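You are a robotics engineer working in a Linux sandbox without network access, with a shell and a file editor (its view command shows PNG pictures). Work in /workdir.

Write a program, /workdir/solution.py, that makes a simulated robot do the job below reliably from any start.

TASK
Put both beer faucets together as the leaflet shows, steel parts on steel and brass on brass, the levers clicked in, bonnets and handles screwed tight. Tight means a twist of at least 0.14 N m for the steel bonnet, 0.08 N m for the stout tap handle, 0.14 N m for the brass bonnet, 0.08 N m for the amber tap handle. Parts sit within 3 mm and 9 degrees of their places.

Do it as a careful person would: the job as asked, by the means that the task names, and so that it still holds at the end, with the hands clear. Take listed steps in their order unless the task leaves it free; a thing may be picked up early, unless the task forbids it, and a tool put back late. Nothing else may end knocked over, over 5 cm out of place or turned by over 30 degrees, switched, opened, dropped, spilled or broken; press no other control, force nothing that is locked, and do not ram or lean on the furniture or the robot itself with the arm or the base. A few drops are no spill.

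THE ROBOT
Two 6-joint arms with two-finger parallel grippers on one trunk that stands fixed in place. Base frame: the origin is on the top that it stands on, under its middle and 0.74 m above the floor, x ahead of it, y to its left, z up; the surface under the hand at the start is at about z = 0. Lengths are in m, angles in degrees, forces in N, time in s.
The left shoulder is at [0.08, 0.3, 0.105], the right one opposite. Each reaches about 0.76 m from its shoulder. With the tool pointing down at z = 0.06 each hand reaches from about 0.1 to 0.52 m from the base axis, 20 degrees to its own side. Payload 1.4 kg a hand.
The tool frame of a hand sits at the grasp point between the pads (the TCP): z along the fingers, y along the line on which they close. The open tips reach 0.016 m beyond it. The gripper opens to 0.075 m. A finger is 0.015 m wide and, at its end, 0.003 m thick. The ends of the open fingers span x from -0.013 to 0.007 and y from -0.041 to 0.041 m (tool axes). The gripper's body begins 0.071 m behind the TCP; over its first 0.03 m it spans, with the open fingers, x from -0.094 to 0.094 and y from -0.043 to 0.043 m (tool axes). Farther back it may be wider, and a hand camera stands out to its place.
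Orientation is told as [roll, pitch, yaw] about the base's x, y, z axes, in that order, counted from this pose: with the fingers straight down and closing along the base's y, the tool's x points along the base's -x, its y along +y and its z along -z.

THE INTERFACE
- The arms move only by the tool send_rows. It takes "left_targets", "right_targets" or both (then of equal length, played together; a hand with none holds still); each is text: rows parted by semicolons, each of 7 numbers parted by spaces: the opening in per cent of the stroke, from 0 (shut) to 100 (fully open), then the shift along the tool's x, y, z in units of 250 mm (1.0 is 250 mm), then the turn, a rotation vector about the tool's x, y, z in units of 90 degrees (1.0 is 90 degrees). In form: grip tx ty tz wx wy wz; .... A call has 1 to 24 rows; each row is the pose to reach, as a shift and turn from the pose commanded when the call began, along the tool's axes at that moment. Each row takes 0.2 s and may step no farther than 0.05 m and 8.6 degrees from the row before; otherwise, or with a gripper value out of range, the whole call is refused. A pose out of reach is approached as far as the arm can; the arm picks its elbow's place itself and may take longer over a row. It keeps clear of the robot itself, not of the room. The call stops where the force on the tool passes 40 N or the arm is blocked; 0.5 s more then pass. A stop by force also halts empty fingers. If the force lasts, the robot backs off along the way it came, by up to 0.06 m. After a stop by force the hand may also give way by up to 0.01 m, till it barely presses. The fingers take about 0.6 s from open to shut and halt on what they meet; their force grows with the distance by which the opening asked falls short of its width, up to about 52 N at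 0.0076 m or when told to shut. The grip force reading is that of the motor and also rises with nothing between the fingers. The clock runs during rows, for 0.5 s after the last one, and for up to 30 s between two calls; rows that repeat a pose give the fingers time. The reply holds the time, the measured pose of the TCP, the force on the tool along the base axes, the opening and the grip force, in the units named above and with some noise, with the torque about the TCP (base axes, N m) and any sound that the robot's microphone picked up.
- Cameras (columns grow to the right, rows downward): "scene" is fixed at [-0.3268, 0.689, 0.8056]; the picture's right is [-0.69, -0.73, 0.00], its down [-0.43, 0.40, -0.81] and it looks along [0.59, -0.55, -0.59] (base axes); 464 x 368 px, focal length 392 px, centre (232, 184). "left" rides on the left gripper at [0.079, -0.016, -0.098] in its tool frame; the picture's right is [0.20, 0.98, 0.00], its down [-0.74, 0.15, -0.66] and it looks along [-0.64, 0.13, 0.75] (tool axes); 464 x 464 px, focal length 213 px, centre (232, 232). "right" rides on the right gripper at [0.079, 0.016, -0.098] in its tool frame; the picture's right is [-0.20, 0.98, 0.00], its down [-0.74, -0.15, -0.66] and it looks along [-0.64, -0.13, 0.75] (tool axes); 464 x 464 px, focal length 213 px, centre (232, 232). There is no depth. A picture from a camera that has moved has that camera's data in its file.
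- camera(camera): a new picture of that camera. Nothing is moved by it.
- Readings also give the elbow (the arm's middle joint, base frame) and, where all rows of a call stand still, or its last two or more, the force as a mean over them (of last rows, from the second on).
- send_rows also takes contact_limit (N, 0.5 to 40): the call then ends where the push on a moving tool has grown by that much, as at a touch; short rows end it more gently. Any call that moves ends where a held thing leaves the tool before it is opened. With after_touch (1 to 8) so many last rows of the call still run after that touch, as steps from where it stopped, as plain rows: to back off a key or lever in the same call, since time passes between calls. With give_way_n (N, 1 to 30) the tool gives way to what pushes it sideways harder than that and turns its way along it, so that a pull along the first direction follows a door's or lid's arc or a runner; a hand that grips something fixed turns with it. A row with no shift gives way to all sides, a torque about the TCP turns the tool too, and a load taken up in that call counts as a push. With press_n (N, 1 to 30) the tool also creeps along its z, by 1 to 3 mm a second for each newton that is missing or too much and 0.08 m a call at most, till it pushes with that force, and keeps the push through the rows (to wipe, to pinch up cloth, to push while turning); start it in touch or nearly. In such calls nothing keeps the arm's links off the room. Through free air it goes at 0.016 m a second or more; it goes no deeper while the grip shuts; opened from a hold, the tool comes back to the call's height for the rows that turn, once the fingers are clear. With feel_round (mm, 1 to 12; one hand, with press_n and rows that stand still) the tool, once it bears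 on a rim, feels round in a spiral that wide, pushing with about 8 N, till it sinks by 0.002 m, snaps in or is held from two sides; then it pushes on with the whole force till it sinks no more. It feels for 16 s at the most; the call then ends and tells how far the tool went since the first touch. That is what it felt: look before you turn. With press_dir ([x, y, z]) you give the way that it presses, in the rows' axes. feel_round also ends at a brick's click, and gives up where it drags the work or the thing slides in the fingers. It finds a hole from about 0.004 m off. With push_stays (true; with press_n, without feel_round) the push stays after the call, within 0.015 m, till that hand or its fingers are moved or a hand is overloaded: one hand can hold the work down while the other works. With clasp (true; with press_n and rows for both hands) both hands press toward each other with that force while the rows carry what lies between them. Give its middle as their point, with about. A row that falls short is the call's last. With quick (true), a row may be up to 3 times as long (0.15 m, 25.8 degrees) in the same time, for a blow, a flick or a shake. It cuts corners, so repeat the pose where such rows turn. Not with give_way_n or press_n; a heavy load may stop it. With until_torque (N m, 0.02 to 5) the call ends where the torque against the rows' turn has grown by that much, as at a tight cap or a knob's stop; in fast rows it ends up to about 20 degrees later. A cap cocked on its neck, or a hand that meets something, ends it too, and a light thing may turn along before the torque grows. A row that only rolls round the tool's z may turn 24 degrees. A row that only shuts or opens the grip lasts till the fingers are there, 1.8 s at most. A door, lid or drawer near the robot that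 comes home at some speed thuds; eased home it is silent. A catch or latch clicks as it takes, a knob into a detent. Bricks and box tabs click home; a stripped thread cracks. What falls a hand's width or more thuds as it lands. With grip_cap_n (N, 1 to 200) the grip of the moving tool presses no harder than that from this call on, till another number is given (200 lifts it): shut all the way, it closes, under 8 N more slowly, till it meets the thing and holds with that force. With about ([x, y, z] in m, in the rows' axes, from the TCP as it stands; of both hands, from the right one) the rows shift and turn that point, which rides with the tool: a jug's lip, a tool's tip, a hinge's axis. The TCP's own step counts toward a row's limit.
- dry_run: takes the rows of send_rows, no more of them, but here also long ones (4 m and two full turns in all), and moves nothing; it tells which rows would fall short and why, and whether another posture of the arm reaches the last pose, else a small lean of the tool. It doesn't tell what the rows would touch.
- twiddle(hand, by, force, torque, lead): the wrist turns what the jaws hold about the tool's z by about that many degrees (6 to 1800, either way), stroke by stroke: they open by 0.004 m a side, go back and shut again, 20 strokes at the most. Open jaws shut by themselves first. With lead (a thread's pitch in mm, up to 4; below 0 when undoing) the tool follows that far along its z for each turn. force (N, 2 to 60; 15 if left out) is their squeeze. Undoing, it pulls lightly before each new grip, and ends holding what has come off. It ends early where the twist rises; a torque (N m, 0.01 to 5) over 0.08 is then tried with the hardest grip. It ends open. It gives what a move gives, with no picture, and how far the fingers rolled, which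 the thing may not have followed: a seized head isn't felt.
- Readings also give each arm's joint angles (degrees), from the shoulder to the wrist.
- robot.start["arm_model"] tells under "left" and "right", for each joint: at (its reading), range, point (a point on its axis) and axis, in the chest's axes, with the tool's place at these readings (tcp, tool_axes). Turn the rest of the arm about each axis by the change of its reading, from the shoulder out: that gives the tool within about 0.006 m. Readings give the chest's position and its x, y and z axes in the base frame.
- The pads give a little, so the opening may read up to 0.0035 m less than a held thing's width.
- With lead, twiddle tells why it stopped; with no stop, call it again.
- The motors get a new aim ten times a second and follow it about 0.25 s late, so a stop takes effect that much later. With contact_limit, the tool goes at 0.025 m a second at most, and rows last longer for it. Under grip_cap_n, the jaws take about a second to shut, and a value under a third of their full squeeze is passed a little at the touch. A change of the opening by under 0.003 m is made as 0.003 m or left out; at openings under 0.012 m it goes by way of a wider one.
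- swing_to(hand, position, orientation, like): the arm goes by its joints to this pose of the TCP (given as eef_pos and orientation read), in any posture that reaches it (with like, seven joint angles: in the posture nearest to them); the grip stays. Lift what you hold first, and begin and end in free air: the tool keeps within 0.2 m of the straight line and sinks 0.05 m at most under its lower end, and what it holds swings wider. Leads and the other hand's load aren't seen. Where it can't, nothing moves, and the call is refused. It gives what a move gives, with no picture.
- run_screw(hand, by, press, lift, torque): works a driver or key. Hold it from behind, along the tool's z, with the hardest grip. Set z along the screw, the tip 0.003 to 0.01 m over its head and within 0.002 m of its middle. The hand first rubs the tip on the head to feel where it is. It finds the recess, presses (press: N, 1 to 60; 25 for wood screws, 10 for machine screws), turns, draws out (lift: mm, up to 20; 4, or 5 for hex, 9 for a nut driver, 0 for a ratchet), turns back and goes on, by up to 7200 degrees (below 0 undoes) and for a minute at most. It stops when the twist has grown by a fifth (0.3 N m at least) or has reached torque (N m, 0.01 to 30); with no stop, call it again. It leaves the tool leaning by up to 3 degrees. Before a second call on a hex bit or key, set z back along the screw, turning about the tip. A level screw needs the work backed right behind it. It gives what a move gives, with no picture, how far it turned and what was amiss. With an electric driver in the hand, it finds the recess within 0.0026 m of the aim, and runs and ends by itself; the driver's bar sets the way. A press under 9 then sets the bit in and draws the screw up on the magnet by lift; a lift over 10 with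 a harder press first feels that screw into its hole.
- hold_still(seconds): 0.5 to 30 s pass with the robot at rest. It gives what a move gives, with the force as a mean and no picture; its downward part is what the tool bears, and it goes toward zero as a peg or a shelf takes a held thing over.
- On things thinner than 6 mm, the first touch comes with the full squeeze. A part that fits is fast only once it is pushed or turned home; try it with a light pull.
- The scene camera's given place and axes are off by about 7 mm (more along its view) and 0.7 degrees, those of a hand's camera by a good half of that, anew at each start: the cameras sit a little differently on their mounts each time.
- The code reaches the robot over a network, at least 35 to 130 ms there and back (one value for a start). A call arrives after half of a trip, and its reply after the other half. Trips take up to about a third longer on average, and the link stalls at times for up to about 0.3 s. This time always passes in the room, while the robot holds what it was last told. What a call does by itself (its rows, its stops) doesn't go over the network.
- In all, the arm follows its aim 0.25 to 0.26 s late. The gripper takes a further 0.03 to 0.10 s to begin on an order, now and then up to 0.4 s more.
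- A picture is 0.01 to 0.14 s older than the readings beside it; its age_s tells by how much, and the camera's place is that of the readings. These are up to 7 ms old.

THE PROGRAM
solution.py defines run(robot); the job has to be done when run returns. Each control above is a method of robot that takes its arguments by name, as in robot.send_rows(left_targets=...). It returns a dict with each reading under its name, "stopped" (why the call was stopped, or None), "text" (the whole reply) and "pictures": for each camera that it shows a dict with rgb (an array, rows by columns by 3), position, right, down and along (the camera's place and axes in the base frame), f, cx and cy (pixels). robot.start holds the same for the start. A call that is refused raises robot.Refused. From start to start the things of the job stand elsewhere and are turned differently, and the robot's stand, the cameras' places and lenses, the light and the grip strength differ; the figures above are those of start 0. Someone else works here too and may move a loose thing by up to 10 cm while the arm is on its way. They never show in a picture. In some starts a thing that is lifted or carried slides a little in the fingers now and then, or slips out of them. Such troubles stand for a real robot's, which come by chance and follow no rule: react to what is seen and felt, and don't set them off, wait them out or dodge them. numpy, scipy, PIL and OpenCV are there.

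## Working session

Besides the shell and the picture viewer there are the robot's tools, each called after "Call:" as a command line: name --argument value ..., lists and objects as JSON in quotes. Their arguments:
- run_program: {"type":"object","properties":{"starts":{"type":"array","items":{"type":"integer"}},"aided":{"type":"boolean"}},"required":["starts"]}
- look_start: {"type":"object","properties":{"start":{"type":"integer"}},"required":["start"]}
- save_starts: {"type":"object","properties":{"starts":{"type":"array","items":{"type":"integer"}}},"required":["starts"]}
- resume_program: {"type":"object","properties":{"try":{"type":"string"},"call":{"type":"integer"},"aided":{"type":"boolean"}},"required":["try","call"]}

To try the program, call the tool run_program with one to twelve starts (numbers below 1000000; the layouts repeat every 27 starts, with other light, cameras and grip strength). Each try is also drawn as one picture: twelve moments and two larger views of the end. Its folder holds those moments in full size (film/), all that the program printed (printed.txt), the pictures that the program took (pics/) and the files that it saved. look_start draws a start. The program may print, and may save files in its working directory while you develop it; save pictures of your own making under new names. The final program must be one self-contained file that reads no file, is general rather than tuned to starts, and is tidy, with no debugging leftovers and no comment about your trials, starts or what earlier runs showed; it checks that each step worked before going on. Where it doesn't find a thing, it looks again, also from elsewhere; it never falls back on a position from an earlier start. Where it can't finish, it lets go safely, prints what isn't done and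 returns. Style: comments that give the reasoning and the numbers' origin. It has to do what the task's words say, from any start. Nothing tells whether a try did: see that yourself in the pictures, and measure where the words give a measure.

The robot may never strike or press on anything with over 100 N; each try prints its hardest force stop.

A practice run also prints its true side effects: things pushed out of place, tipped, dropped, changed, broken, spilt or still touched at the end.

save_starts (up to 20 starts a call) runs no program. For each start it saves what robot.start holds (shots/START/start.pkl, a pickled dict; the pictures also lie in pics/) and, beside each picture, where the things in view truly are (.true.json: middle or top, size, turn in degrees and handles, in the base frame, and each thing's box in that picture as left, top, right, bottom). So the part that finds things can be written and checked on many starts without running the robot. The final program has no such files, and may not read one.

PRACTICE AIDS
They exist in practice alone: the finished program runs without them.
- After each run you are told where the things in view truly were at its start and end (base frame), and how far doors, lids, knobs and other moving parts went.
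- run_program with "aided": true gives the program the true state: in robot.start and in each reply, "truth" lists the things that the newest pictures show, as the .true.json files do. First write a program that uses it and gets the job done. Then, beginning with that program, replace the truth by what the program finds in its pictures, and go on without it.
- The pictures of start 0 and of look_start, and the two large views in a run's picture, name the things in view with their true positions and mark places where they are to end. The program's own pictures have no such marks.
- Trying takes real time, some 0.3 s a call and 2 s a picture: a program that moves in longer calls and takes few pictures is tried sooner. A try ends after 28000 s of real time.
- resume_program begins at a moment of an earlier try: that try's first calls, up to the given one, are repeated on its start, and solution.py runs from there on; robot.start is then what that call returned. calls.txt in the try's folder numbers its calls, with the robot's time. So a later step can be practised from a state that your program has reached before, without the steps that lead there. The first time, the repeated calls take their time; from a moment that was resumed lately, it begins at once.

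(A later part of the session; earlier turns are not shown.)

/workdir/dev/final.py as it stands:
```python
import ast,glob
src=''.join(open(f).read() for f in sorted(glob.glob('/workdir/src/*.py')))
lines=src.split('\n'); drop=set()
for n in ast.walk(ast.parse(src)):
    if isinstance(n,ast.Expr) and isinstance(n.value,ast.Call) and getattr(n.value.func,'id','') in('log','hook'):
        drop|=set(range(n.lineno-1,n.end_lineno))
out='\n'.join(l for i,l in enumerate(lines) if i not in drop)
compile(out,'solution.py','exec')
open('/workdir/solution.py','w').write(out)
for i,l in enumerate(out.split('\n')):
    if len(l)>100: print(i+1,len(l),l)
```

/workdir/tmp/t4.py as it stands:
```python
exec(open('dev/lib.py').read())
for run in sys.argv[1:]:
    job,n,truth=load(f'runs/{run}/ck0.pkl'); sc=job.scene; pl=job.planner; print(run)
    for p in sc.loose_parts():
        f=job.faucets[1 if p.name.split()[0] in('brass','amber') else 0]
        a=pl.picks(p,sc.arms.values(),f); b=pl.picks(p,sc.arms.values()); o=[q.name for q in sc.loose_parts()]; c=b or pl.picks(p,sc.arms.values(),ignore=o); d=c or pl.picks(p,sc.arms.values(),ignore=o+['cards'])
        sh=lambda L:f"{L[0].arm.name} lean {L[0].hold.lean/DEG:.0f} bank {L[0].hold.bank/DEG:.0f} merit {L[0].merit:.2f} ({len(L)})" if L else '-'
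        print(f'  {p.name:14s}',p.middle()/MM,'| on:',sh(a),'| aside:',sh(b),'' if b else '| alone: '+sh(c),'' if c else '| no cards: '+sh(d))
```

Call:
run_program --starts '[112,87,90,91]'

```text
start 112: the program ran to its end; ended at 2035 s after 1261 calls; force stops 0; side effects: none; picture: runs/092_start112/film.png
truly, at the start (base frame, m): bearing cup middle [0.102, 0.139, 0.006], turned -9.0 degrees; lever seat middle [0.279, -0.246, 0.005], turned 28.0 degrees; brass collar middle [0.117, -0.173, 0.007], turned 15.0 degrees; steel lever middle [0.156, -0.041, 0.007], turned 130.0 degrees; steel bonnet middle [0.266, -0.294, 0.009], turned 162.0 degrees; stout tap handle middle [0.298, 0.403, 0.016], turned 149.0 degrees; brass lever middle [0.253, 0.289, 0.009], turned 139.0 degrees; brass bonnet middle [0.356, 0.17, 0.009], turned -87.0 degrees; amber tap handle middle [0.444, -0.195, 0.011], turned 55.0 degrees; drying board middle [0.355, -0.247, 0.014], turned -100.0 degrees; drying board middle [0.31, 0.313, 0.014], turned -85.0 degrees; leaflet middle [0.545, 0.351, 0.133], turned -86.0 degrees; faucet parts card middle [0.592, -0.352, 0.142], turned -93.0 degrees
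truly, at the end (base frame, m): steel collar middle [0.235, 0.06, 0.147], turned -148.0 degrees; brass collar middle [0.235, -0.06, 0.147], turned -105.0 degrees; steel bonnet middle [0.235, 0.06, 0.132], turned -123.0 degrees; stout tap handle middle [0.235, 0.059, 0.207], turned 52.0 degrees; brass bonnet middle [0.235, -0.06, 0.132], turned -143.0 degrees; amber tap handle middle [0.235, -0.061, 0.207], turned 137.0 degrees; drying board middle [0.355, -0.247, 0.014], turned -100.0 degrees; drying board middle [0.31, 0.313, 0.014], turned -85.0 degrees; leaflet middle [0.545, 0.351, 0.133], turned -86.0 degrees; faucet parts card middle [0.592, -0.352, 0.142], turned -93.0 degrees

start 87: the program ran to its end; ended at 2300 s after 1439 calls; force stops 0; side effects: none; picture: runs/092_start87/film.png
truly, at the start (base frame, m): lever seat middle [0.458, -0.087, 0.005], turned 75.0 degrees; lever seat middle [0.282, -0.368, 0.005], turned -5.0 degrees; steel bonnet middle [0.102, -0.132, 0.009], turned -155.0 degrees; stout tap handle middle [0.175, 0.166, 0.011], turned -110.0 degrees; brass lever middle [0.333, 0.333, 0.007], turned -145.0 degrees; brass bonnet middle [0.161, 0.228, 0.009], turned -128.0 degrees; amber tap handle middle [0.341, -0.22, 0.012], turned -60.0 degrees; drying board middle [0.36, -0.305, 0.014], turned -90.0 degrees; faucet parts card middle [0.522, -0.361, 0.142], turned -106.0 degrees; drying board middle [0.36, 0.205, 0.014], turned -90.0 degrees; leaflet middle [0.568, 0.226, 0.133], turned -83.0 degrees
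truly, at the end (base frame, m): steel collar middle [0.235, 0.01, 0.147], turned 1.0 degrees; brass collar middle [0.235, -0.11, 0.147], turned -29.0 degrees; steel bonnet middle [0.235, 0.01, 0.132], turned -141.0 degrees; stout tap handle middle [0.235, 0.011, 0.207], turned -58.0 degrees; brass bonnet middle [0.235, -0.11, 0.132], turned 126.0 degrees; amber tap handle middle [0.235, -0.11, 0.207], turned -178.0 degrees; faucet parts card middle [0.522, -0.361, 0.142], turned -106.0 degrees; drying board middle [0.36, -0.305, 0.014], turned -90.0 degrees; drying board middle [0.36, 0.205, 0.014], turned -90.0 degrees; leaflet middle [0.568, 0.226, 0.133], turned -83.0 degrees
Mishap: the left hand was stopped: stopped in row 4 (left hand): the held thing left the tool; the commanded pose is now the measured one.
Mishap: the brass lever slipped out.
Mishap: the amber handle slipped out.

start 90: the program ran to its end; ended at 2561 s after 1547 calls; force stops 0; side effects: none; picture: runs/092_start90/film.png
truly, at the start (base frame, m): bearing cup middle [0.292, 0.291, 0.006], turned -149.0 degrees; steel collar middle [0.254, 0.245, 0.007], turned 47.0 degrees; lever seat middle [0.418, -0.222, 0.005], turned -13.0 degrees; bearing cup middle [0.279, -0.283, 0.006], turned 56.0 degrees; brass collar middle [0.166, -0.276, 0.007], turned 54.0 degrees; stout tap handle middle [0.212, 0.205, 0.011], turned -147.0 degrees; brass lever middle [0.356, 0.265, 0.007], turned 160.0 degrees; brass bonnet middle [0.148, 0.057, 0.009], turned 147.0 degrees; amber tap handle middle [0.27, -0.304, 0.011], turned 83.0 degrees; leaflet middle [0.573, 0.268, 0.133], turned -83.0 degrees; drying board middle [0.36, 0.155, 0.014], turned -90.0 degrees; drying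 board middle [0.293, -0.406, 0.014], turned -127.0 degrees; faucet parts card middle [0.592, -0.357, 0.142], turned -81.0 degrees
truly, at the end (base frame, m): steel collar middle [0.235, -0.04, 0.147], turned -98.0 degrees; brass collar middle [0.235, -0.16, 0.147], turned 64.0 degrees; steel bonnet middle [0.235, -0.04, 0.132], turned 55.0 degrees; stout tap handle middle [0.235, -0.039, 0.207], turned -16.0 degrees; brass bonnet middle [0.235, -0.16, 0.132], turned 109.0 degrees; amber tap handle middle [0.234, -0.161, 0.206], turned 38.0 degrees; drying board middle [0.293, -0.406, 0.014], turned -127.0 degrees; leaflet middle [0.573, 0.268, 0.133], turned -83.0 degrees; drying board middle [0.36, 0.155, 0.014], turned -90.0 degrees; faucet parts card middle [0.592, -0.357, 0.142], turned -81.0 degrees
Mishap: the brass lever slipped out.
Mishap: the stout handle slipped out.

start 91: the program ran to its end; ended at 2732 s after 1584 calls; force stops 0; side effects: none; picture: runs/092_start91/film.png
truly, at the start (base frame, m): steel collar middle [0.321, 0.416, 0.007], turned 83.0 degrees; bearing cup middle [0.448, -0.131, 0.006], turned 143.0 degrees; steel lever middle [0.083, -0.133, 0.007], turned -115.0 degrees; steel bonnet middle [0.335, -0.361, 0.009], turned -136.0 degrees; stout tap handle middle [0.226, 0.275, 0.021], turned -88.0 degrees; brass lever middle [0.361, 0.334, 0.007], turned -101.0 degrees; brass bonnet middle [0.402, 0.103, 0.009], turned -82.0 degrees; amber tap handle middle [0.332, -0.143, 0.012], turned -79.0 degrees; leaflet middle [0.517, 0.394, 0.133], turned -80.0 degrees; faucet parts card middle [0.58, -0.323, 0.142], turned -111.0 degrees; drying board middle [0.246, 0.279, 0.014], turned -87.0 degrees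; drying board middle [0.26, -0.222, 0.014], turned -89.0 degrees
truly, at the end (base frame, m): steel collar middle [0.185, 0.06, 0.147], turned -109.0 degrees; brass collar middle [0.185, -0.06, 0.147], turned 28.0 degrees; steel bonnet middle [0.185, 0.06, 0.132], turned -60.0 degrees; stout tap handle middle [0.184, 0.059, 0.207], turned -58.0 degrees; brass bonnet middle [0.185, -0.06, 0.132], turned -120.0 degrees; amber tap handle middle [0.185, -0.06, 0.207], turned 58.0 degrees; drying board middle [0.246, 0.279, 0.014], turned -87.0 degrees; leaflet middle [0.517, 0.394, 0.133], turned -80.0 degrees; drying board middle [0.26, -0.222, 0.014], turned -89.0 degrees; faucet parts card middle [0.58, -0.323, 0.142], turned -111.0 degrees
Mishap: the right hand was stopped: stopped in row 4 (right hand): the held thing left the tool; the commanded pose is now the measured one.
Mishap: the steel lever slipped out.
Mishap: the right hand was stopped: stopped in row 7 (right hand): the held thing left the tool; the commanded pose is now the measured one.
Mishap: the steel bonnet slipped out.
```

```bash
cd /workdir; for s in 87 90 91; do echo "=== $s"; grep -B7 -A3 "MISHAP.*slipped out" runs/092_start$s/log.txt | grep -v "^refit\|^sight" | cut -c1-175; done; for s in 112 87 90 91; do grep -E "^twists|^straight" runs/092_start$s/log.txt | sed 's/ idle.*//; s/twists //; s/straight \([0-9.]*\).*/S\1/' | tr '\n' ';'; echo; done
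```

```text
=== 87
brass lever left lean -64 merit 0.98 aside
felt 0.5 seen 1.4
reached [ 0.16 -0.15 -1.15] False False
MISHAP 372 the left hand was stopped: stopped in row 4 (left hand): the held thing left the tool; the commanded pose is now the measured one | trace < glide < shift < take 
MISHAP 372 the brass lever slipped out | check_grip < get_free < recover 
find brass lever 0.73 [366.11 335.05   9.78] [-0.8  -0.59 -0.07]
brass lever left lean -64 merit 0.98 aside
--
felt 0.5 seen 3.3
reached [-0.19 -0.94 -0.32] False False
hold [-0.45  0.    1.41] [0.6]
spurned [-44.53  -0.47 128.08  53.02  69.58 -98.9 ]
MISHAP 1187 the amber handle slipped out | check_grip < set_aside < fetch < place 
find amber handle 0.62 [ 306.22 -216.14   10.32] [-0.65 -0.76  0.03]
amber handle right lean 64 merit 0.64 
=== 90
felt 0.2 seen -0.0
reached [ 0.4   0.01 -0.5 ] False False
hold [-1.02 -0.    0.69] [0.51]
spurned [ 13.28  19.14 107.17  58.34 121.61 104.43]
MISHAP 388 the brass lever slipped out | check_grip < set_aside < fetch < place 
find brass lever 0.79 [345.18 265.75   9.04] [-1.   -0.01 -0.07]
brass lever left lean -64 merit 1.00 aside
--
felt -0.3 seen 1.9
reached [ 0.35 -0.45  0.53] False False
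hold [-0.79 -0.    1.54] [0.45]
spurned [ 71.58 -28.71 139.49 -13.84 109.37   5.96]
MISHAP 1151 the stout handle slipped out | check_grip < bring_over < place < fit 
find stout handle 0.79 [244.29 203.97  11.2 ] [-0.13 -0.99  0.05]
stout handle left lean 81 merit 0.91 
=== 91
steel lever right lean 72 merit 0.95 
felt 0.9 seen 1.2
reached [ 0.34  0.57 -0.12] False False
MISHAP 394 the right hand was stopped: stopped in row 4 (right hand): the held thing left the tool; the commanded pose is now the measured one | trace < glide < shift < take 
MISHAP 394 the steel lever slipped out | check_grip < get_free < recover 
find steel lever 0.69 [ 250.9  -382.57    8.65] [-0.05 -1.   -0.07]
steel lever right lean 72 merit 0.95 
--
steel bonnet right lean 22 merit 1.00 
felt 1.0 seen 1.7
reached [-0.48 -0.09  0.89] False False
MISHAP 669 the right hand was stopped: stopped in row 7 (right hand): the held thing left the tool; the commanded pose is now the measured one | trace < glide < shift < take 
MISHAP 669 the steel bonnet slipped out | check_grip < get_free < recover 
find steel bonnet 0.71 [ 328.19 -354.71   -1.39] [-0. -0.  1.]
steel bonnet right lean 22 merit 1.00 
[0.36];[0.36 0.31];[0.33];[0.33 0.32];[0.16];[0.16 0.14];[0.13];[0.13 0.14];S0.9;S1.0;
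[0.28];[0.28 0.33];[0.42];[0.42 0.33];[0.14];[0.14 0.18];[0.13];[0.13 0.13];S0.8;S0.4;
[0.32];[0.32 0.36];[0.35];[0.35 0.36];[0.19];[0.19 0.23];[0.18];[0.18 0.17];S0.6;S0.8;
[0.32];[0.32 0.39];[0.29];[0.29 0.31];[0.13];[0.13 0.16];[0.14];[0.14 0.11];S0.9;S0.4;
```

```bash
cd /workdir && python3 dev/an30.py 082_start23 && python3 - <<'E'
import cv2,numpy as np,glob,json
m=cv2.imread('tmp/m.png')[:,:780]; s=cv2.resize(cv2.imread('shots/23/pics/000_scene.png'),(757,600),interpolation=cv2.INTER_CUBIC)
cv2.imwrite('tmp/m.png',np.hstack([m,s]))
E
grep -E "find|off|MISS" runs/082_start23/log.txt | cut -c1-120; python3 tmp/t4.py 082_start23 | cut -c1-220; grep -n "CARD_\|def card_solid" -A3 src/c_models.py | head -50
```

```text
082_start23 12
find amber handle 0.82 [ 212.91 -206.79   11.32] [-0.33  0.94  0.05]
find stout handle 0.73 [558.84  83.73  25.78] [ 0.77 -0.63 -0.06]
find brass bonnet 0.87 [417.36 381.61   0.28] [0. 0. 1.]
find brass lever 0.67 [438.49 493.31   8.91] [ 0.51 -0.85 -0.08]
find brass collar 0.19 [470.43 450.9    0.67] [0. 0. 1.]
find first cup 0.87 [391.02  52.8    0.01] [-0. -0.  1.]
find second cup 0.83 [585.7  400.82   0.29] [ 0. -0.  1.]
find steel bonnet 0.80 [142.09 -30.96   0.05] [-0. -0.  1.]
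find steel lever 0.66 [325.11  -3.81   8.6 ] [ 0.73  0.68 -0.04]
find first seat 0.78 [479.1  369.72   1.1 ] [0. 0. 1.]
find second seat 0.72 [156.81  23.92   2.57] [-0. -0.  1.]
find steel collar 0.78 [571.27 447.25  -0.21] [-0. -0.  1.]
  off amber handle [-17.22   0.25   2.74]
  off stout handle [  30.95 -462.21   11.65]
  off brass bonnet [-8.64 -7.39 -0.22]
  off brass lever [-6.87 -7.65 -0.49]
  MISSING brass collar [[0.52, 0.141, 0.007]]
  off first cup [-13.98  -5.2   -0.49]
  off second cup [-8.3  -9.18 -0.21]
  off steel bonnet [-14.91  -0.96  -0.45]
  off steel lever [-13.75  -6.02   0.26]
  off first seat [-8.9  -7.28  0.6 ]
  off second seat [-13.19  -3.08   2.07]
  off steel collar [-7.73 -9.75 -0.21]
082_start23
  amber handle   [ 195.78 -157.75   13.74] | on: right lean 72 bank 0 merit 0.96 (478) | aside: right lean 72 bank 0 merit 0.96 (957)  
  stout handle   [598.95  50.79  22.65] | on: - | aside: - | alone: - | no cards: -
  brass bonnet   [417.36 381.61   8.78] | on: left lean 22 bank 0 merit 0.97 (231) | aside: left lean 22 bank 0 merit 0.97 (418)  
  brass lever    [454.13 467.35   6.51] | on: left lean 72 bank 0 merit 0.60 (111) | aside: left lean -90 bank 0 merit 0.71 (386)  
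  first cup      [391.02  52.8    5.51] | on: - | aside: - | alone: - | no cards: right lean -22 bank 0 merit 0.14 (23)
  second cup     [585.7  400.82   5.79] | on: left lean 22 bank 0 merit 0.57 (138) | aside: left lean 22 bank 0 merit 0.63 (154)  
  steel bonnet   [142.09 -30.96   8.55] | on: left lean 22 bank 0 merit 1.00 (273) | aside: right lean 22 bank 0 merit 1.00 (1024)  
  steel lever    [347.25  16.98   7.26] | on: - | aside: - | alone: - | no cards: right lean 102 bank 0 merit 0.17 (76)
  first seat     [479.1  369.72   5.6 ] | on: left lean 22 bank 0 merit 0.79 (232) | aside: left lean 22 bank 0 merit 0.85 (395)  
  second seat    [156.81  23.92   7.07] | on: left lean 22 bank 0 merit 0.94 (282) | aside: left lean 22 bank 0 merit 1.00 (1113)  
  steel collar   [571.27 447.25   6.79] | on: left lean 22 bank 0 merit 0.64 (142) | aside: left lean 22 bank 0 merit 0.64 (161)  
178:CARD_HEIGHT = 0.3
179:CARD_ZONE = Solid.box((0.125, -0.65, 0), (0.5, 0.65, 2 * MM))
180-WALL = Solid.box((0.47, -1, 0), (0.6, 1, 1))
181-OFF_THE_MAT = [Solid.box((-1, -1, 0), (-0.33, 1, 0.03)), Solid.box((0.31, -1, 0), (1, 1, 0.03)),
182-               Solid.box((-1, -1, 0), (1, -0.6, 0.03)), Solid.box((-1, 0.6, 0), (1, 1, 0.03))]
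--
185:def card_solid(footprint):
186-    """The room that a card takes above its footprint; it leans back by more than 15 degrees."""
187-    depth, width, _ = footprint.half
188:    return Solid.box((0, -width, 0), (0.3, width, CARD_HEIGHT + 0.01)).moved(
189-        footprint.middle - depth * footprint.axes[:, 0], footprint.axes @ turn(1, 15 * DEG))
190-
191-
```

View /workdir/tmp/m.png

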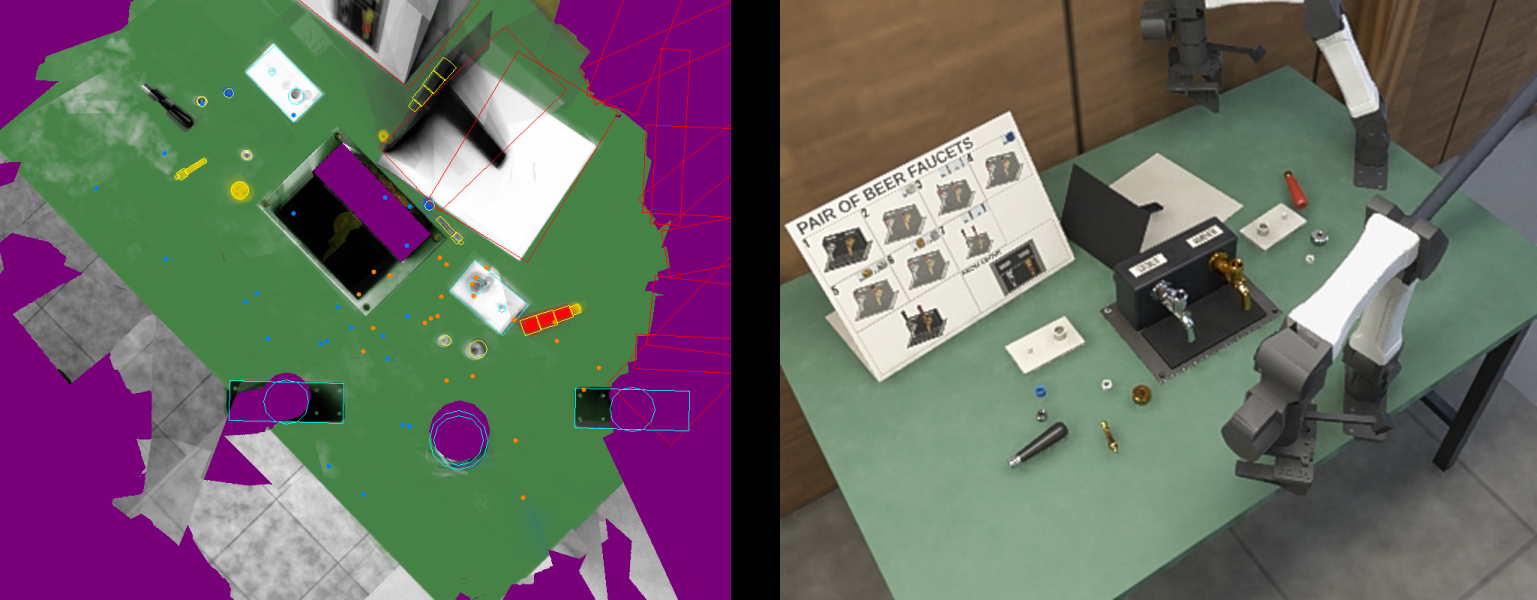

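```bash
cd /workdir && cp -r src tmp/src_ctx16b && python3 dev/final.py && cp solution.py tmp/final_093.py
```

```text
(no output)
```

Call:
run_program --starts '[77,103,106,109]'

```text
start 77: the program ran to its end; ended at 4672 s after 2853 calls; force stops 0; side effects: none; picture: runs/093_start77/film.png
truly, at the start (base frame, m): steel collar middle [0.579, 0.457, 0.007], turned -113.0 degrees; steel lever middle [0.361, 0.023, 0.007], turned 50.0 degrees; steel bonnet middle [0.157, -0.03, 0.009], turned 36.0 degrees; stout tap handle middle [0.568, 0.513, 0.011], turned -35.0 degrees; brass lever middle [0.461, 0.475, 0.007], turned -60.0 degrees; brass bonnet middle [0.426, 0.389, 0.009], turned -103.0 degrees; amber tap handle middle [0.213, -0.158, 0.011], turned -154.0 degrees; drying board middle [0.247, -0.047, 0.014], turned -128.0 degrees; faucet parts card middle [0.492, -0.043, 0.018], turned -33.0 degrees
truly, at the end (base frame, m): steel collar middle [0.385, 0.265, 0.147], turned -167.0 degrees; steel bonnet middle [0.385, 0.265, 0.132], turned 103.0 degrees; stout tap handle middle [0.385, 0.265, 0.207], turned -6.0 degrees; brass bonnet middle [0.426, 0.389, 0.009], turned -103.0 degrees; amber tap handle middle [0.286, -0.208, 0.011], turned -149.0 degrees; drying board middle [0.247, -0.047, 0.014], turned -128.0 degrees; drying board middle [0.612, 0.315, 0.014], turned -135.0 degrees
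Mishap: the steel lever wasn't in the jaws (13.4 mm).
Mishap: the second cup is where no hand can get at it.
Mishap: the second cup is where no hand can get at it.
Mishap: the second cup is where no hand can get at it.
Mishap: the second cup isn't where it was seen.
Mishap: the second cup can't be found.
Mishap: the second cup can't be found.
Mishap: the second cup can't be found.
Mishap: the second cup can't be found.
Mishap: the second cup can't be found.
Mishap: the second cup can't be found.
Mishap: the second cup can't be found.
Mishap: the second cup can't be found.
Mishap: the second cup can't be found.
Mishap: the stout handle is where no hand can get at it.
Mishap: the stout handle is where no hand can get at it.
Mishap: the stout handle is where no hand can get at it.
Mishap: the stout handle is where no hand can get at it.
The steel faucet is put together.
Not done on the brass faucet: cup, bonnet, collar, handle.

start 103: the program ran to its end; ended at 2317 s after 1367 calls; force stops 0; side effects: none; picture: runs/093_start103/film.png
truly, at the start (base frame, m): lever seat middle [0.142, 0.101, 0.005], turned 174.0 degrees; bearing cup middle [0.243, 0.247, 0.006], turned 180.0 degrees; steel collar middle [0.271, 0.447, 0.007], turned -10.0 degrees; bearing cup middle [0.426, -0.204, 0.006], turned 71.0 degrees; steel lever middle [0.158, -0.247, 0.007], turned -91.0 degrees; stout tap handle middle [0.304, 0.423, 0.011], turned 82.0 degrees; brass lever middle [0.428, 0.138, 0.007], turned -88.0 degrees; brass bonnet middle [0.372, 0.203, 0.009], turned -168.0 degrees; amber tap handle middle [0.239, -0.141, 0.011], turned 44.0 degrees; drying board middle [0.309, 0.342, 0.014], turned -115.0 degrees; drying board middle [0.36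, -0.205, 0.014], turned -90.0 degrees; leaflet middle [0.59, 0.392, 0.133], turned -81.0 degrees; faucet parts card middle [0.611, -0.201, 0.142], turned -93.0 degrees
truly, at the end (base frame, m): steel collar middle [0.235, 0.11, 0.147], turned 165.0 degrees; brass collar middle [0.235, -0.01, 0.147], turned 25.0 degrees; steel bonnet middle [0.235, 0.11, 0.132], turned 36.0 degrees; stout tap handle middle [0.235, 0.11, 0.207], turned -78.0 degrees; brass bonnet middle [0.235, -0.01, 0.132], turned -123.0 degrees; amber tap handle middle [0.234, -0.011, 0.207], turned 149.0 degrees; drying board middle [0.309, 0.342, 0.014], turned -115.0 degrees; drying board middle [0.36, -0.205, 0.014], turned -90.0 degrees; leaflet middle [0.59, 0.392, 0.133], turned -81.0 degrees; faucet parts card middle [0.611, -0.201, 0.142], turned -93.0 degrees
Mishap: the second cup isn't where it was seen.
The steel faucet is put together.
The brass faucet is put together.

start 106: the program ran to its end; ended at 2347 s after 1420 calls; force stops 0; side effects: none; picture: runs/093_start106/film.png
truly, at the start (base frame, m): bearing cup middle [0.278, 0.334, 0.006], turned -36.0 degrees; steel collar middle [0.12, 0.417, 0.007], turned -27.0 degrees; lever seat middle [0.45, -0.206, 0.005], turned -87.0 degrees; brass collar middle [0.477, -0.082, 0.007], turned -35.0 degrees; steel lever middle [0.177, -0.213, 0.007], turned -12.0 degrees; steel bonnet middle [0.526, -0.031, 0.009], turned 111.0 degrees; stout tap handle middle [0.267, 0.249, 0.011], turned 170.0 degrees; brass lever middle [0.2, 0.41, 0.007], turned -47.0 degrees; brass bonnet middle [0.429, 0.139, 0.009], turned 127.0 degrees; amber tap handle middle [0.227, -0.285, 0.011], turned 98.0 degrees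; drying board middle [0.36, 0.305, 0.014], turned -90.0 degrees; drying board middle [0.36, -0.205, 0.014], turned -90.0 degrees; leaflet middle [0.543, 0.423, 0.133], turned -80.0 degrees; faucet parts card middle [0.613, -0.273, 0.142], turned -115.0 degrees
truly, at the end (base frame, m): steel collar middle [0.235, 0.11, 0.147], turned -129.0 degrees; brass collar middle [0.235, -0.01, 0.147], turned -88.0 degrees; steel bonnet middle [0.235, 0.11, 0.132], turned 148.0 degrees; stout tap handle middle [0.234, 0.111, 0.207], turned -43.0 degrees; brass bonnet middle [0.235, -0.01, 0.132], turned 97.0 degrees; amber tap handle middle [0.236, -0.01, 0.207], turned 51.0 degrees; drying board middle [0.36, 0.305, 0.014], turned -90.0 degrees; drying board middle [0.36, -0.205, 0.014], turned -90.0 degrees; leaflet middle [0.543, 0.423, 0.133], turned -80.0 degrees; faucet parts card middle [0.613, -0.273, 0.142], turned -115.0 degrees
Mishap: the steel lever was moved.
Mishap: the steel lever isn't where it was seen.
Mishap: the steel bonnet was moved.
Mishap: the left hand was stopped: left hand out of reach, approached as far as the arm can.
The steel faucet is put together.
The brass faucet is put together.

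start 109: the program ran to its end; ended at 2245 s after 1352 calls; force stops 0; side effects: none; picture: runs/093_start109/film.png
truly, at the start (base frame, m): lever seat middle [0.424, 0.169, 0.005], turned 100.0 degrees; lever seat middle [0.482, -0.186, 0.005], turned 127.0 degrees; bearing cup middle [0.5, -0.296, 0.006], turned 45.0 degrees; steel bonnet middle [0.133, -0.151, 0.009], turned 83.0 degrees; stout tap handle middle [0.147, 0.002, 0.013], turned 138.0 degrees; brass lever middle [0.217, 0.132, 0.007], turned 0.0 degrees; brass bonnet middle [0.28, 0.133, 0.009], turned 102.0 degrees; amber tap handle middle [0.332, -0.225, 0.011], turned -107.0 degrees; drying board middle [0.36, -0.305, 0.014], turned -90.0 degrees; drying board middle [0.36, 0.205, 0.014], turned -90.0 degrees; leaflet middle [0.597, 0.315, 0.133], turned -78.0 degrees; faucet parts card middle [0.614, -0.28, 0.142], turned -89.0 degrees
truly, at the end (base frame, m): steel collar middle [0.235, 0.01, 0.147], turned 32.0 degrees; brass collar middle [0.235, -0.11, 0.147], turned 4.0 degrees; steel bonnet middle [0.235, 0.01, 0.132], turned 41.0 degrees; stout tap handle middle [0.235, 0.011, 0.207], turned 28.0 degrees; brass bonnet middle [0.235, -0.11, 0.132], turned 72.0 degrees; amber tap handle middle [0.235, -0.111, 0.207], turned -81.0 degrees; drying board middle [0.36, -0.305, 0.014], turned -90.0 degrees; drying board middle [0.36, 0.205, 0.014], turned -90.0 degrees; leaflet middle [0.597, 0.315, 0.133], turned -78.0 degrees; faucet parts card middle [0.614, -0.28, 0.142], turned -89.0 degrees
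Mishap: the left hand was stopped: stopped in row 8 (left hand): the held thing left the tool; the commanded pose is now the measured one.
Mishap: the stout handle slipped out.
The steel faucet is put together.
The brass faucet is put together.
```

Call:
run_program --starts '[120,121,122,123]'

```text
start 120: the program ran to its end; ended at 2151 s after 1288 calls; force stops 0; side effects: none; picture: runs/094_start120/film.png
truly, at the start (base frame, m): bearing cup middle [0.362, 0.149, 0.006], turned -121.0 degrees; steel collar middle [0.474, 0.08, 0.007], turned 169.0 degrees; lever seat middle [0.341, -0.157, 0.005], turned 155.0 degrees; bearing cup middle [0.359, -0.373, 0.006], turned -149.0 degrees; brass collar middle [0.126, -0.067, 0.007], turned 85.0 degrees; steel lever middle [0.29, -0.389, 0.007], turned -142.0 degrees; stout tap handle middle [0.163, 0.291, 0.011], turned 15.0 degrees; brass lever middle [0.233, 0.357, 0.007], turned 31.0 degrees; brass bonnet middle [0.149, 0.109, 0.009], turned 48.0 degrees; amber tap handle middle [0.182, -0.306, 0.011], turned -178.0 degrees; drying board middle [0.36, 0.255, 0.014], turned -90.0 degrees; drying board middle [0.36, -0.255, 0.014], turned -90.0 degrees; leaflet middle [0.526, 0.359, 0.133], turned -90.0 degrees; faucet parts card middle [0.633, -0.329, 0.142], turned -110.0 degrees
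truly, at the end (base frame, m): steel collar middle [0.235, 0.06, 0.147], turned 77.0 degrees; brass collar middle [0.235, -0.06, 0.147], turned -9.0 degrees; steel bonnet middle [0.235, 0.06, 0.132], turned -45.0 degrees; stout tap handle middle [0.235, 0.06, 0.207], turned -41.0 degrees; brass bonnet middle [0.235, -0.06, 0.132], turned 24.0 degrees; amber tap handle middle [0.235, -0.06, 0.207], turned 56.0 degrees; leaflet middle [0.526, 0.359, 0.133], turned -90.0 degrees; drying board middle [0.36, 0.255, 0.014], turned -90.0 degrees; drying board middle [0.36, -0.255, 0.014], turned -90.0 degrees; faucet parts card middle [0.633, -0.329, 0.142], turned -110.0 degrees
The steel faucet is put together.
The brass faucet is put together.

start 121: the program ran to its end; ended at 2412 s after 1356 calls; force stops 0; side effects: none; picture: runs/094_start121/film.png
truly, at the start (base frame, m): lever seat middle [0.335, -0.103, 0.005], turned 166.0 degrees; steel lever middle [0.391, -0.086, 0.007], turned -100.0 degrees; steel bonnet middle [0.338, -0.293, 0.009], turned -17.0 degrees; stout tap handle middle [0.226, 0.214, 0.013], turned -170.0 degrees; brass lever middle [0.126, 0.025, 0.007], turned -107.0 degrees; brass bonnet middle [0.098, 0.427, 0.009], turned 164.0 degrees; amber tap handle middle [0.319, -0.217, 0.011], turned -24.0 degrees; drying board middle [0.36, 0.305, 0.014], turned -90.0 degrees; drying board middle [0.387, -0.2, 0.014], turned -94.0 degrees; leaflet middle [0.57, 0.387, 0.133], turned -85.0 degrees; faucet parts card middle [0.623, -0.249, 0.142], turned -93.0 degrees
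truly, at the end (base frame, m): steel collar middle [0.235, 0.11, 0.147], turned 139.0 degrees; brass collar middle [0.235, -0.01, 0.147], turned -150.0 degrees; steel bonnet middle [0.235, 0.11, 0.132], turned 51.0 degrees; stout tap handle middle [0.234, 0.11, 0.207], turned -44.0 degrees; brass bonnet middle [0.235, -0.01, 0.132], turned 12.0 degrees; amber tap handle middle [0.235, -0.011, 0.207], turned 59.0 degrees; drying board middle [0.36, 0.305, 0.014], turned -90.0 degrees; drying board middle [0.387, -0.2, 0.014], turned -94.0 degrees; leaflet middle [0.57, 0.387, 0.133], turned -85.0 degrees; faucet parts card middle [0.623, -0.249, 0.142], turned -93.0 degrees
The steel faucet is put together.
The brass faucet is put together.

start 122: the program ran to its end; ended at 2385 s after 1425 calls; force stops 0; side effects: none; picture: runs/094_start122/film.png
truly, at the start (base frame, m): lever seat middle [0.293, 0.274, 0.005], turned 135.0 degrees; bearing cup middle [0.295, -0.299, 0.006], turned -60.0 degrees; steel lever middle [0.407, -0.141, 0.007], turned -111.0 degrees; steel bonnet middle [0.281, -0.424, 0.009], turned -148.0 degrees; stout tap handle middle [0.303, 0.346, 0.011], turned 91.0 degrees; brass lever middle [0.158, 0.038, 0.008], turned 81.0 degrees; brass bonnet middle [0.216, 0.157, 0.009], turned 175.0 degrees; amber tap handle middle [0.474, -0.249, 0.016], turned -58.0 degrees; drying board middle [0.393, -0.27, 0.014], turned -115.0 degrees; drying board middle [0.36, 0.205, 0.014], turned -90.0 degrees; leaflet middle [0.575, 0.229, 0.133], turned -78.0 degrees; faucet parts card middle [0.548, -0.432, 0.142], turned -88.0 degrees
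truly, at the end (base frame, m): steel collar middle [0.235, 0.01, 0.147], turned 8.0 degrees; brass collar middle [0.235, -0.11, 0.147], turned -133.0 degrees; steel bonnet middle [0.235, 0.01, 0.132], turned -65.0 degrees; stout tap handle middle [0.235, 0.01, 0.207], turned -62.0 degrees; brass bonnet middle [0.235, -0.11, 0.132], turned 168.0 degrees; amber tap handle middle [0.233, -0.11, 0.207], turned 57.0 degrees; drying board middle [0.36, 0.205, 0.014], turned -90.0 degrees; drying board middle [0.393, -0.27, 0.014], turned -115.0 degrees; faucet parts card middle [0.548, -0.432, 0.142], turned -88.0 degrees; leaflet middle [0.575, 0.229, 0.133], turned -78.0 degrees
Mishap: the right hand was stopped: stopped in row 4 (right hand): the held thing left the tool; the commanded pose is now the measured one.
Mishap: the brass lever slipped out.
The steel faucet is put together.
The brass faucet is put together.

start 123: the program ran to its end; ended at 2213 s after 1303 calls; force stops 0; side effects: none; picture: runs/094_start123/film.png
truly, at the start (base frame, m): bearing cup middle [0.441, -0.237, 0.006], turned 25.0 degrees; brass collar middle [0.328, -0.45, 0.007], turned -57.0 degrees; steel lever middle [0.143, -0.062, 0.007], turned 158.0 degrees; steel bonnet middle [0.143, -0.176, 0.009], turned 95.0 degrees; stout tap handle middle [0.152, -0.012, 0.013], turned -142.0 degrees; brass lever middle [0.379, 0.329, 0.007], turned 131.0 degrees; brass bonnet middle [0.436, -0.088, 0.009], turned 170.0 degrees; amber tap handle middle [0.208, -0.359, 0.011], turned 148.0 degrees; drying board middle [0.36, -0.305, 0.014], turned -90.0 degrees; drying board middle [0.36, 0.205, 0.014], turned -90.0 degrees; faucet parts card middle [0.574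, -0.244, 0.142], turned -85.0 degrees; leaflet middle [0.587, 0.264, 0.133], turned -82.0 degrees
truly, at the end (base frame, m): steel collar middle [0.236, 0.01, 0.147], turned -19.0 degrees; brass collar middle [0.235, -0.11, 0.147], turned -59.0 degrees; steel bonnet middle [0.235, 0.01, 0.132], turned 136.0 degrees; stout tap handle middle [0.236, 0.01, 0.207], turned 8.0 degrees; brass bonnet middle [0.235, -0.11, 0.132], turned 148.0 degrees; amber tap handle middle [0.235, -0.11, 0.207], turned 52.0 degrees; drying board middle [0.36, -0.305, 0.014], turned -90.0 degrees; drying board middle [0.36, 0.205, 0.014], turned -90.0 degrees; faucet parts card middle [0.574, -0.244, 0.142], turned -85.0 degrees; leaflet middle [0.587, 0.264, 0.133], turned -82.0 degrees
The steel faucet is put together.
The brass faucet is put together.
```

Call:
run_program --starts '[124,125,126,127]'

```text
start 124: the program ran to its end; ended at 2370 s after 1355 calls; force stops 0; side effects: none; picture: runs/095_start124/film.png
truly, at the start (base frame, m): lever seat middle [0.381, 0.117, 0.005], turned -178.0 degrees; steel collar middle [0.293, 0.179, 0.007], turned 161.0 degrees; lever seat middle [0.452, -0.223, 0.005], turned 84.0 degrees; bearing cup middle [0.125, -0.008, 0.006], turned -80.0 degrees; brass collar middle [0.145, -0.247, 0.007], turned 64.0 degrees; steel lever middle [0.144, -0.19, 0.007], turned -89.0 degrees; steel bonnet middle [0.388, -0.414, 0.009], turned 158.0 degrees; stout tap handle middle [0.174, 0.308, 0.011], turned 73.0 degrees; brass lever middle [0.436, 0.108, 0.007], turned -40.0 degrees; brass bonnet middle [0.431, -0.131, 0.009], turned 168.0 degrees; amber tap handle middle [0.46, -0.265, 0.011], turned -13.0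 degrees; drying board middle [0.36, -0.305, 0.014], turned -90.0 degrees; drying board middle [0.282, 0.275, 0.014], turned -59.0 degrees; leaflet middle [0.593, 0.34, 0.133], turned -73.0 degrees; faucet parts card middle [0.624, -0.331, 0.142], turned -114.0 degrees
truly, at the end (base frame, m): steel collar middle [0.235, 0.01, 0.147], turned 82.0 degrees; brass collar middle [0.235, -0.11, 0.147], turned 52.0 degrees; steel bonnet middle [0.235, 0.01, 0.132], turned -128.0 degrees; stout tap handle middle [0.235, 0.01, 0.207], turned -22.0 degrees; brass bonnet middle [0.235, -0.11, 0.132], turned -178.0 degrees; amber tap handle middle [0.235, -0.11, 0.207], turned 59.0 degrees; drying board middle [0.36, -0.305, 0.014], turned -90.0 degrees; drying board middle [0.282, 0.275, 0.014], turned -59.0 degrees; leaflet middle [0.593, 0.34, 0.133], turned -73.0 degrees; faucet parts card middle [0.624, -0.331, 0.142], turned -114.0 degrees
The steel faucet is put together.
The brass faucet is put together.

start 125: the program ran to its end; ended at 2312 s after 1376 calls; force stops 0; side effects: none; picture: runs/095_start125/film.png
truly, at the start (base frame, m): lever seat middle [0.307, 0.321, 0.005], turned 134.0 degrees; bearing cup middle [0.369, 0.094, 0.006], turned 71.0 degrees; brass collar middle [0.468, 0.071, 0.007], turned -124.0 degrees; steel lever middle [0.456, -0.295, 0.017], turned 84.0 degrees; steel bonnet middle [0.296, -0.295, 0.009], turned -40.0 degrees; stout tap handle middle [0.312, 0.11, 0.011], turned 111.0 degrees; brass lever middle [0.241, 0.088, 0.009], turned 98.0 degrees; brass bonnet middle [0.391, 0.333, 0.009], turned 111.0 degrees; amber tap handle middle [0.24, -0.217, 0.011], turned -74.0 degrees; drying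 board middle [0.422, -0.265, 0.014], turned -73.0 degrees; drying board middle [0.36, 0.205, 0.014], turned -90.0 degrees; leaflet middle [0.566, 0.329, 0.133], turned -87.0 degrees; faucet parts card middle [0.618, -0.314, 0.142], turned -90.0 degrees
truly, at the end (base frame, m): steel collar middle [0.235, 0.01, 0.147], turned -36.0 degrees; brass collar middle [0.235, -0.11, 0.147], turned 138.0 degrees; steel bonnet middle [0.235, 0.01, 0.132], turned 20.0 degrees; stout tap handle middle [0.235, 0.01, 0.207], turned -60.0 degrees; brass bonnet middle [0.235, -0.11, 0.132], turned 36.0 degrees; amber tap handle middle [0.235, -0.11, 0.207], turned 52.0 degrees; drying board middle [0.36, 0.205, 0.014], turned -90.0 degrees; leaflet middle [0.566, 0.329, 0.133], turned -87.0 degrees; drying board middle [0.422, -0.265, 0.014], turned -72.0 degrees; faucet parts card middle [0.618, -0.314, 0.142], turned -90.0 degrees
Mishap: the first cup isn't where it was seen.
The steel faucet is put together.
The brass faucet is put together.

start 126: the program ran to its end; ended at 2172 s after 1316 calls; force stops 0; side effects: none; picture: runs/095_start126/film.png
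truly, at the start (base frame, m): lever seat middle [0.315, 0.147, 0.005], turned 60.0 degrees; bearing cup middle [0.079, 0.097, 0.006], turned -91.0 degrees; steel collar middle [0.28, 0.294, 0.007], turned 48.0 degrees; steel lever middle [0.38, -0.177, 0.011], turned 82.0 degrees; steel bonnet middle [0.171, -0.217, 0.009], turned 68.0 degrees; stout tap handle middle [0.434, 0.125, 0.011], turned 94.0 degrees; brass lever middle [0.078, 0.138, 0.007], turned -74.0 degrees; brass bonnet middle [0.145, 0.002, 0.009], turned 101.0 degrees; amber tap handle middle [0.445, -0.126, 0.011], turned 0.0 degrees; drying board middle [0.366, -0.256, 0.014], turned -86.0 degrees; drying board middle [0.36, 0.255, 0.014], turned -90.0 degrees; faucet parts card middle [0.582, -0.258, 0.142], turned -91.0 degrees; leaflet middle [0.603, 0.389, 0.133], turned -78.0 degrees
truly, at the end (base frame, m): steel collar middle [0.235, 0.06, 0.147], turned -85.0 degrees; brass collar middle [0.235, -0.06, 0.147], turned 32.0 degrees; steel bonnet middle [0.235, 0.06, 0.132], turned 128.0 degrees; stout tap handle middle [0.235, 0.059, 0.207], turned -31.0 degrees; brass bonnet middle [0.235, -0.06, 0.132], turned 93.0 degrees; amber tap handle middle [0.235, -0.061, 0.207], turned 55.0 degrees; drying board middle [0.366, -0.256, 0.014], turned -86.0 degrees; drying board middle [0.36, 0.255, 0.014], turned -90.0 degrees; faucet parts card middle [0.582, -0.258, 0.142], turned -91.0 degrees; leaflet middle [0.603, 0.389, 0.133], turned -78.0 degrees
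The steel faucet is put together.
The brass faucet is put together.

start 127: the program ran to its end; ended at 2291 s after 1321 calls; force stops 0; side effects: none; picture: runs/095_start127/film.png
truly, at the start (base frame, m): lever seat middle [0.414, 0.11, 0.005], turned -13.0 degrees; bearing cup middle [0.463, 0.168, 0.006], turned -79.0 degrees; lever seat middle [0.101, 0.057, 0.005], turned 44.0 degrees; bearing cup middle [0.145, 0.032, 0.006], turned -23.0 degrees; brass collar middle [0.507, -0.059, 0.007], turned 15.0 degrees; steel lever middle [0.333, -0.107, 0.007], turned 136.0 degrees; steel bonnet middle [0.211, -0.168, 0.009], turned -89.0 degrees; stout tap handle middle [0.292, 0.438, 0.011], turned 93.0 degrees; brass lever middle [0.428, 0.297, 0.007], turned 75.0 degrees; brass bonnet middle [0.232, 0.329, 0.009], turned 94.0 degrees; amber tap handle middle [0.437, 0.015, 0.011], turned 107.0 degrees; drying board middle [0.36, 0.305, 0.014], turned -90.0 degrees; drying board middle [0.36, -0.205, 0.014], turned -90.0 degrees; faucet parts card middle [0.502, -0.342, 0.142], turned -86.0 degrees; leaflet middle [0.598, 0.425, 0.133], turned -76.0 degrees
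truly, at the end (base frame, m): steel collar middle [0.235, 0.11, 0.147], turned 175.0 degrees; brass collar middle [0.235, -0.009, 0.147], turned 1.0 degrees; steel bonnet middle [0.235, 0.11, 0.132], turned -97.0 degrees; stout tap handle middle [0.234, 0.11, 0.206], turned -31.0 degrees; brass bonnet middle [0.235, -0.01, 0.132], turned 3.0 degrees; amber tap handle middle [0.235, -0.01, 0.207], turned 30.0 degrees; faucet parts card middle [0.502, -0.342, 0.142], turned -86.0 degrees; drying board middle [0.36, 0.305, 0.014], turned -90.0 degrees; drying board middle [0.36, -0.205, 0.014], turned -90.0 degrees; leaflet middle [0.598, 0.425, 0.133], turned -76.0 degrees
The steel faucet is put together.
The brass faucet is put together.
```

```bash
cd /workdir && cmp solution.py tmp/final_093.py && python3 - <<'E'
import cv2,numpy as np,glob
R=['093_start106','093_start109']+[f'094_start{s}' for s in range(120,124)]+[f'095_start{s}' for s in range(124,128)]
ims=[]
for r in R:
    P=sorted(glob.glob(f'runs/{r}/film/*.png')); im=cv2.resize(cv2.imread(P[-1]),(464,368)); cv2.putText(im,r[4:],(5,18),0,.6,(0,0,255),2); ims.append(im)
ims+=[0*ims[0]]*2
cv2.imwrite('tmp/m.png',np.vstack([np.hstack(ims[k:k+4]) for k in(0,4,8)]))
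E
sed -n 1,45p solution.py; grep -nE "log\(|hook\(|open\(|pickle|truth|import |print\(" solution.py | grep -v "np.log\|arm.open\|def open" ; grep -niE "#.*(trial|try |tries|start [0-9]|layout|earlier run|runs? show|debug|todo)" solution.py; python3 -m pyflakes solution.py 2>&1 | head
```

```text
"""Puts two beer faucets together as their leaflet shows.

The arms' readings are off by degrees, and the parts fit to about a millimetre. So each arm
first calibrates itself and its camera on the faucet stand. The hand cameras then map the
table and find the twelve parts by their colours and outlines. Each part is looked at from
close by, picked up, and felt into its place; each step is checked by sight, touch or sound.
After a mishap the hands are freed, the table is looked over again, and the step is tried anew.

Lengths are in m and angles in radians, unless MM or DEG stands beside them.
"""

import contextlib
import copy
import itertools
import re

import cv2
import numpy as np
from scipy.optimize import least_squares
from scipy.spatial.transform import Rotation

MM, DEG = 1e-3, np.pi / 180
UP = np.array([0.0, 0.0, 1.0])


# ======================================================================================
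# Geometry
# ======================================================================================

def unit(v):
    return v / np.linalg.norm(v, axis=-1, keepdims=True)


def turn(axis, angle):
    """Rotation matrices about the x (0), y (1) or z (2) axis; angle may be an array."""
    cos, sin = np.cos(angle), np.sin(angle)
    i, j = (axis + 1) % 3, (axis + 2) % 3
    m = np.zeros(np.shape(angle) + (3, 3))
    m[..., axis, axis] = 1
    m[..., i, i] = m[..., j, j] = cos
    m[..., j, i], m[..., i, j] = sin, -sin
    return m


def from_rotvec(v):
12:import contextlib
13:import copy
14:import itertools
15:import re
17:import cv2
18:import numpy as np
19:from scipy.optimize import least_squares
20:from scipy.spatial.transform import Rotation
1613:    def footprint(self, solids, margin):
1687:    white[map_.footprint(known, 0)] = 0
1711:    taken = cv2.morphologyEx(taken * map_.footprint([zone], 0), cv2.MORPH_OPEN, disc(13))
1731:    alike = map_.footprint(alike, 1.5 * MM)
1736:        image[(seen < 0.01) | alike | map_.footprint(known, 1.5 * MM)] = np.nan
3132:                print(f"Mishap: {trouble}.")
3147:                print(f"Mishap: {further}.")
3171:        print("Not done: nothing is fitted, as the table couldn't be made out.")
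3183:            print(f"Not done on the {faucet.metal} faucet: {', '.join(undone[faucet])}.")
3185:            print(f"The {faucet.metal} faucet is put together.")
2692:# Where to try next when a part catches on the mouth (mm; first along the hand's facing,
python3.13: No module named pyflakes
```

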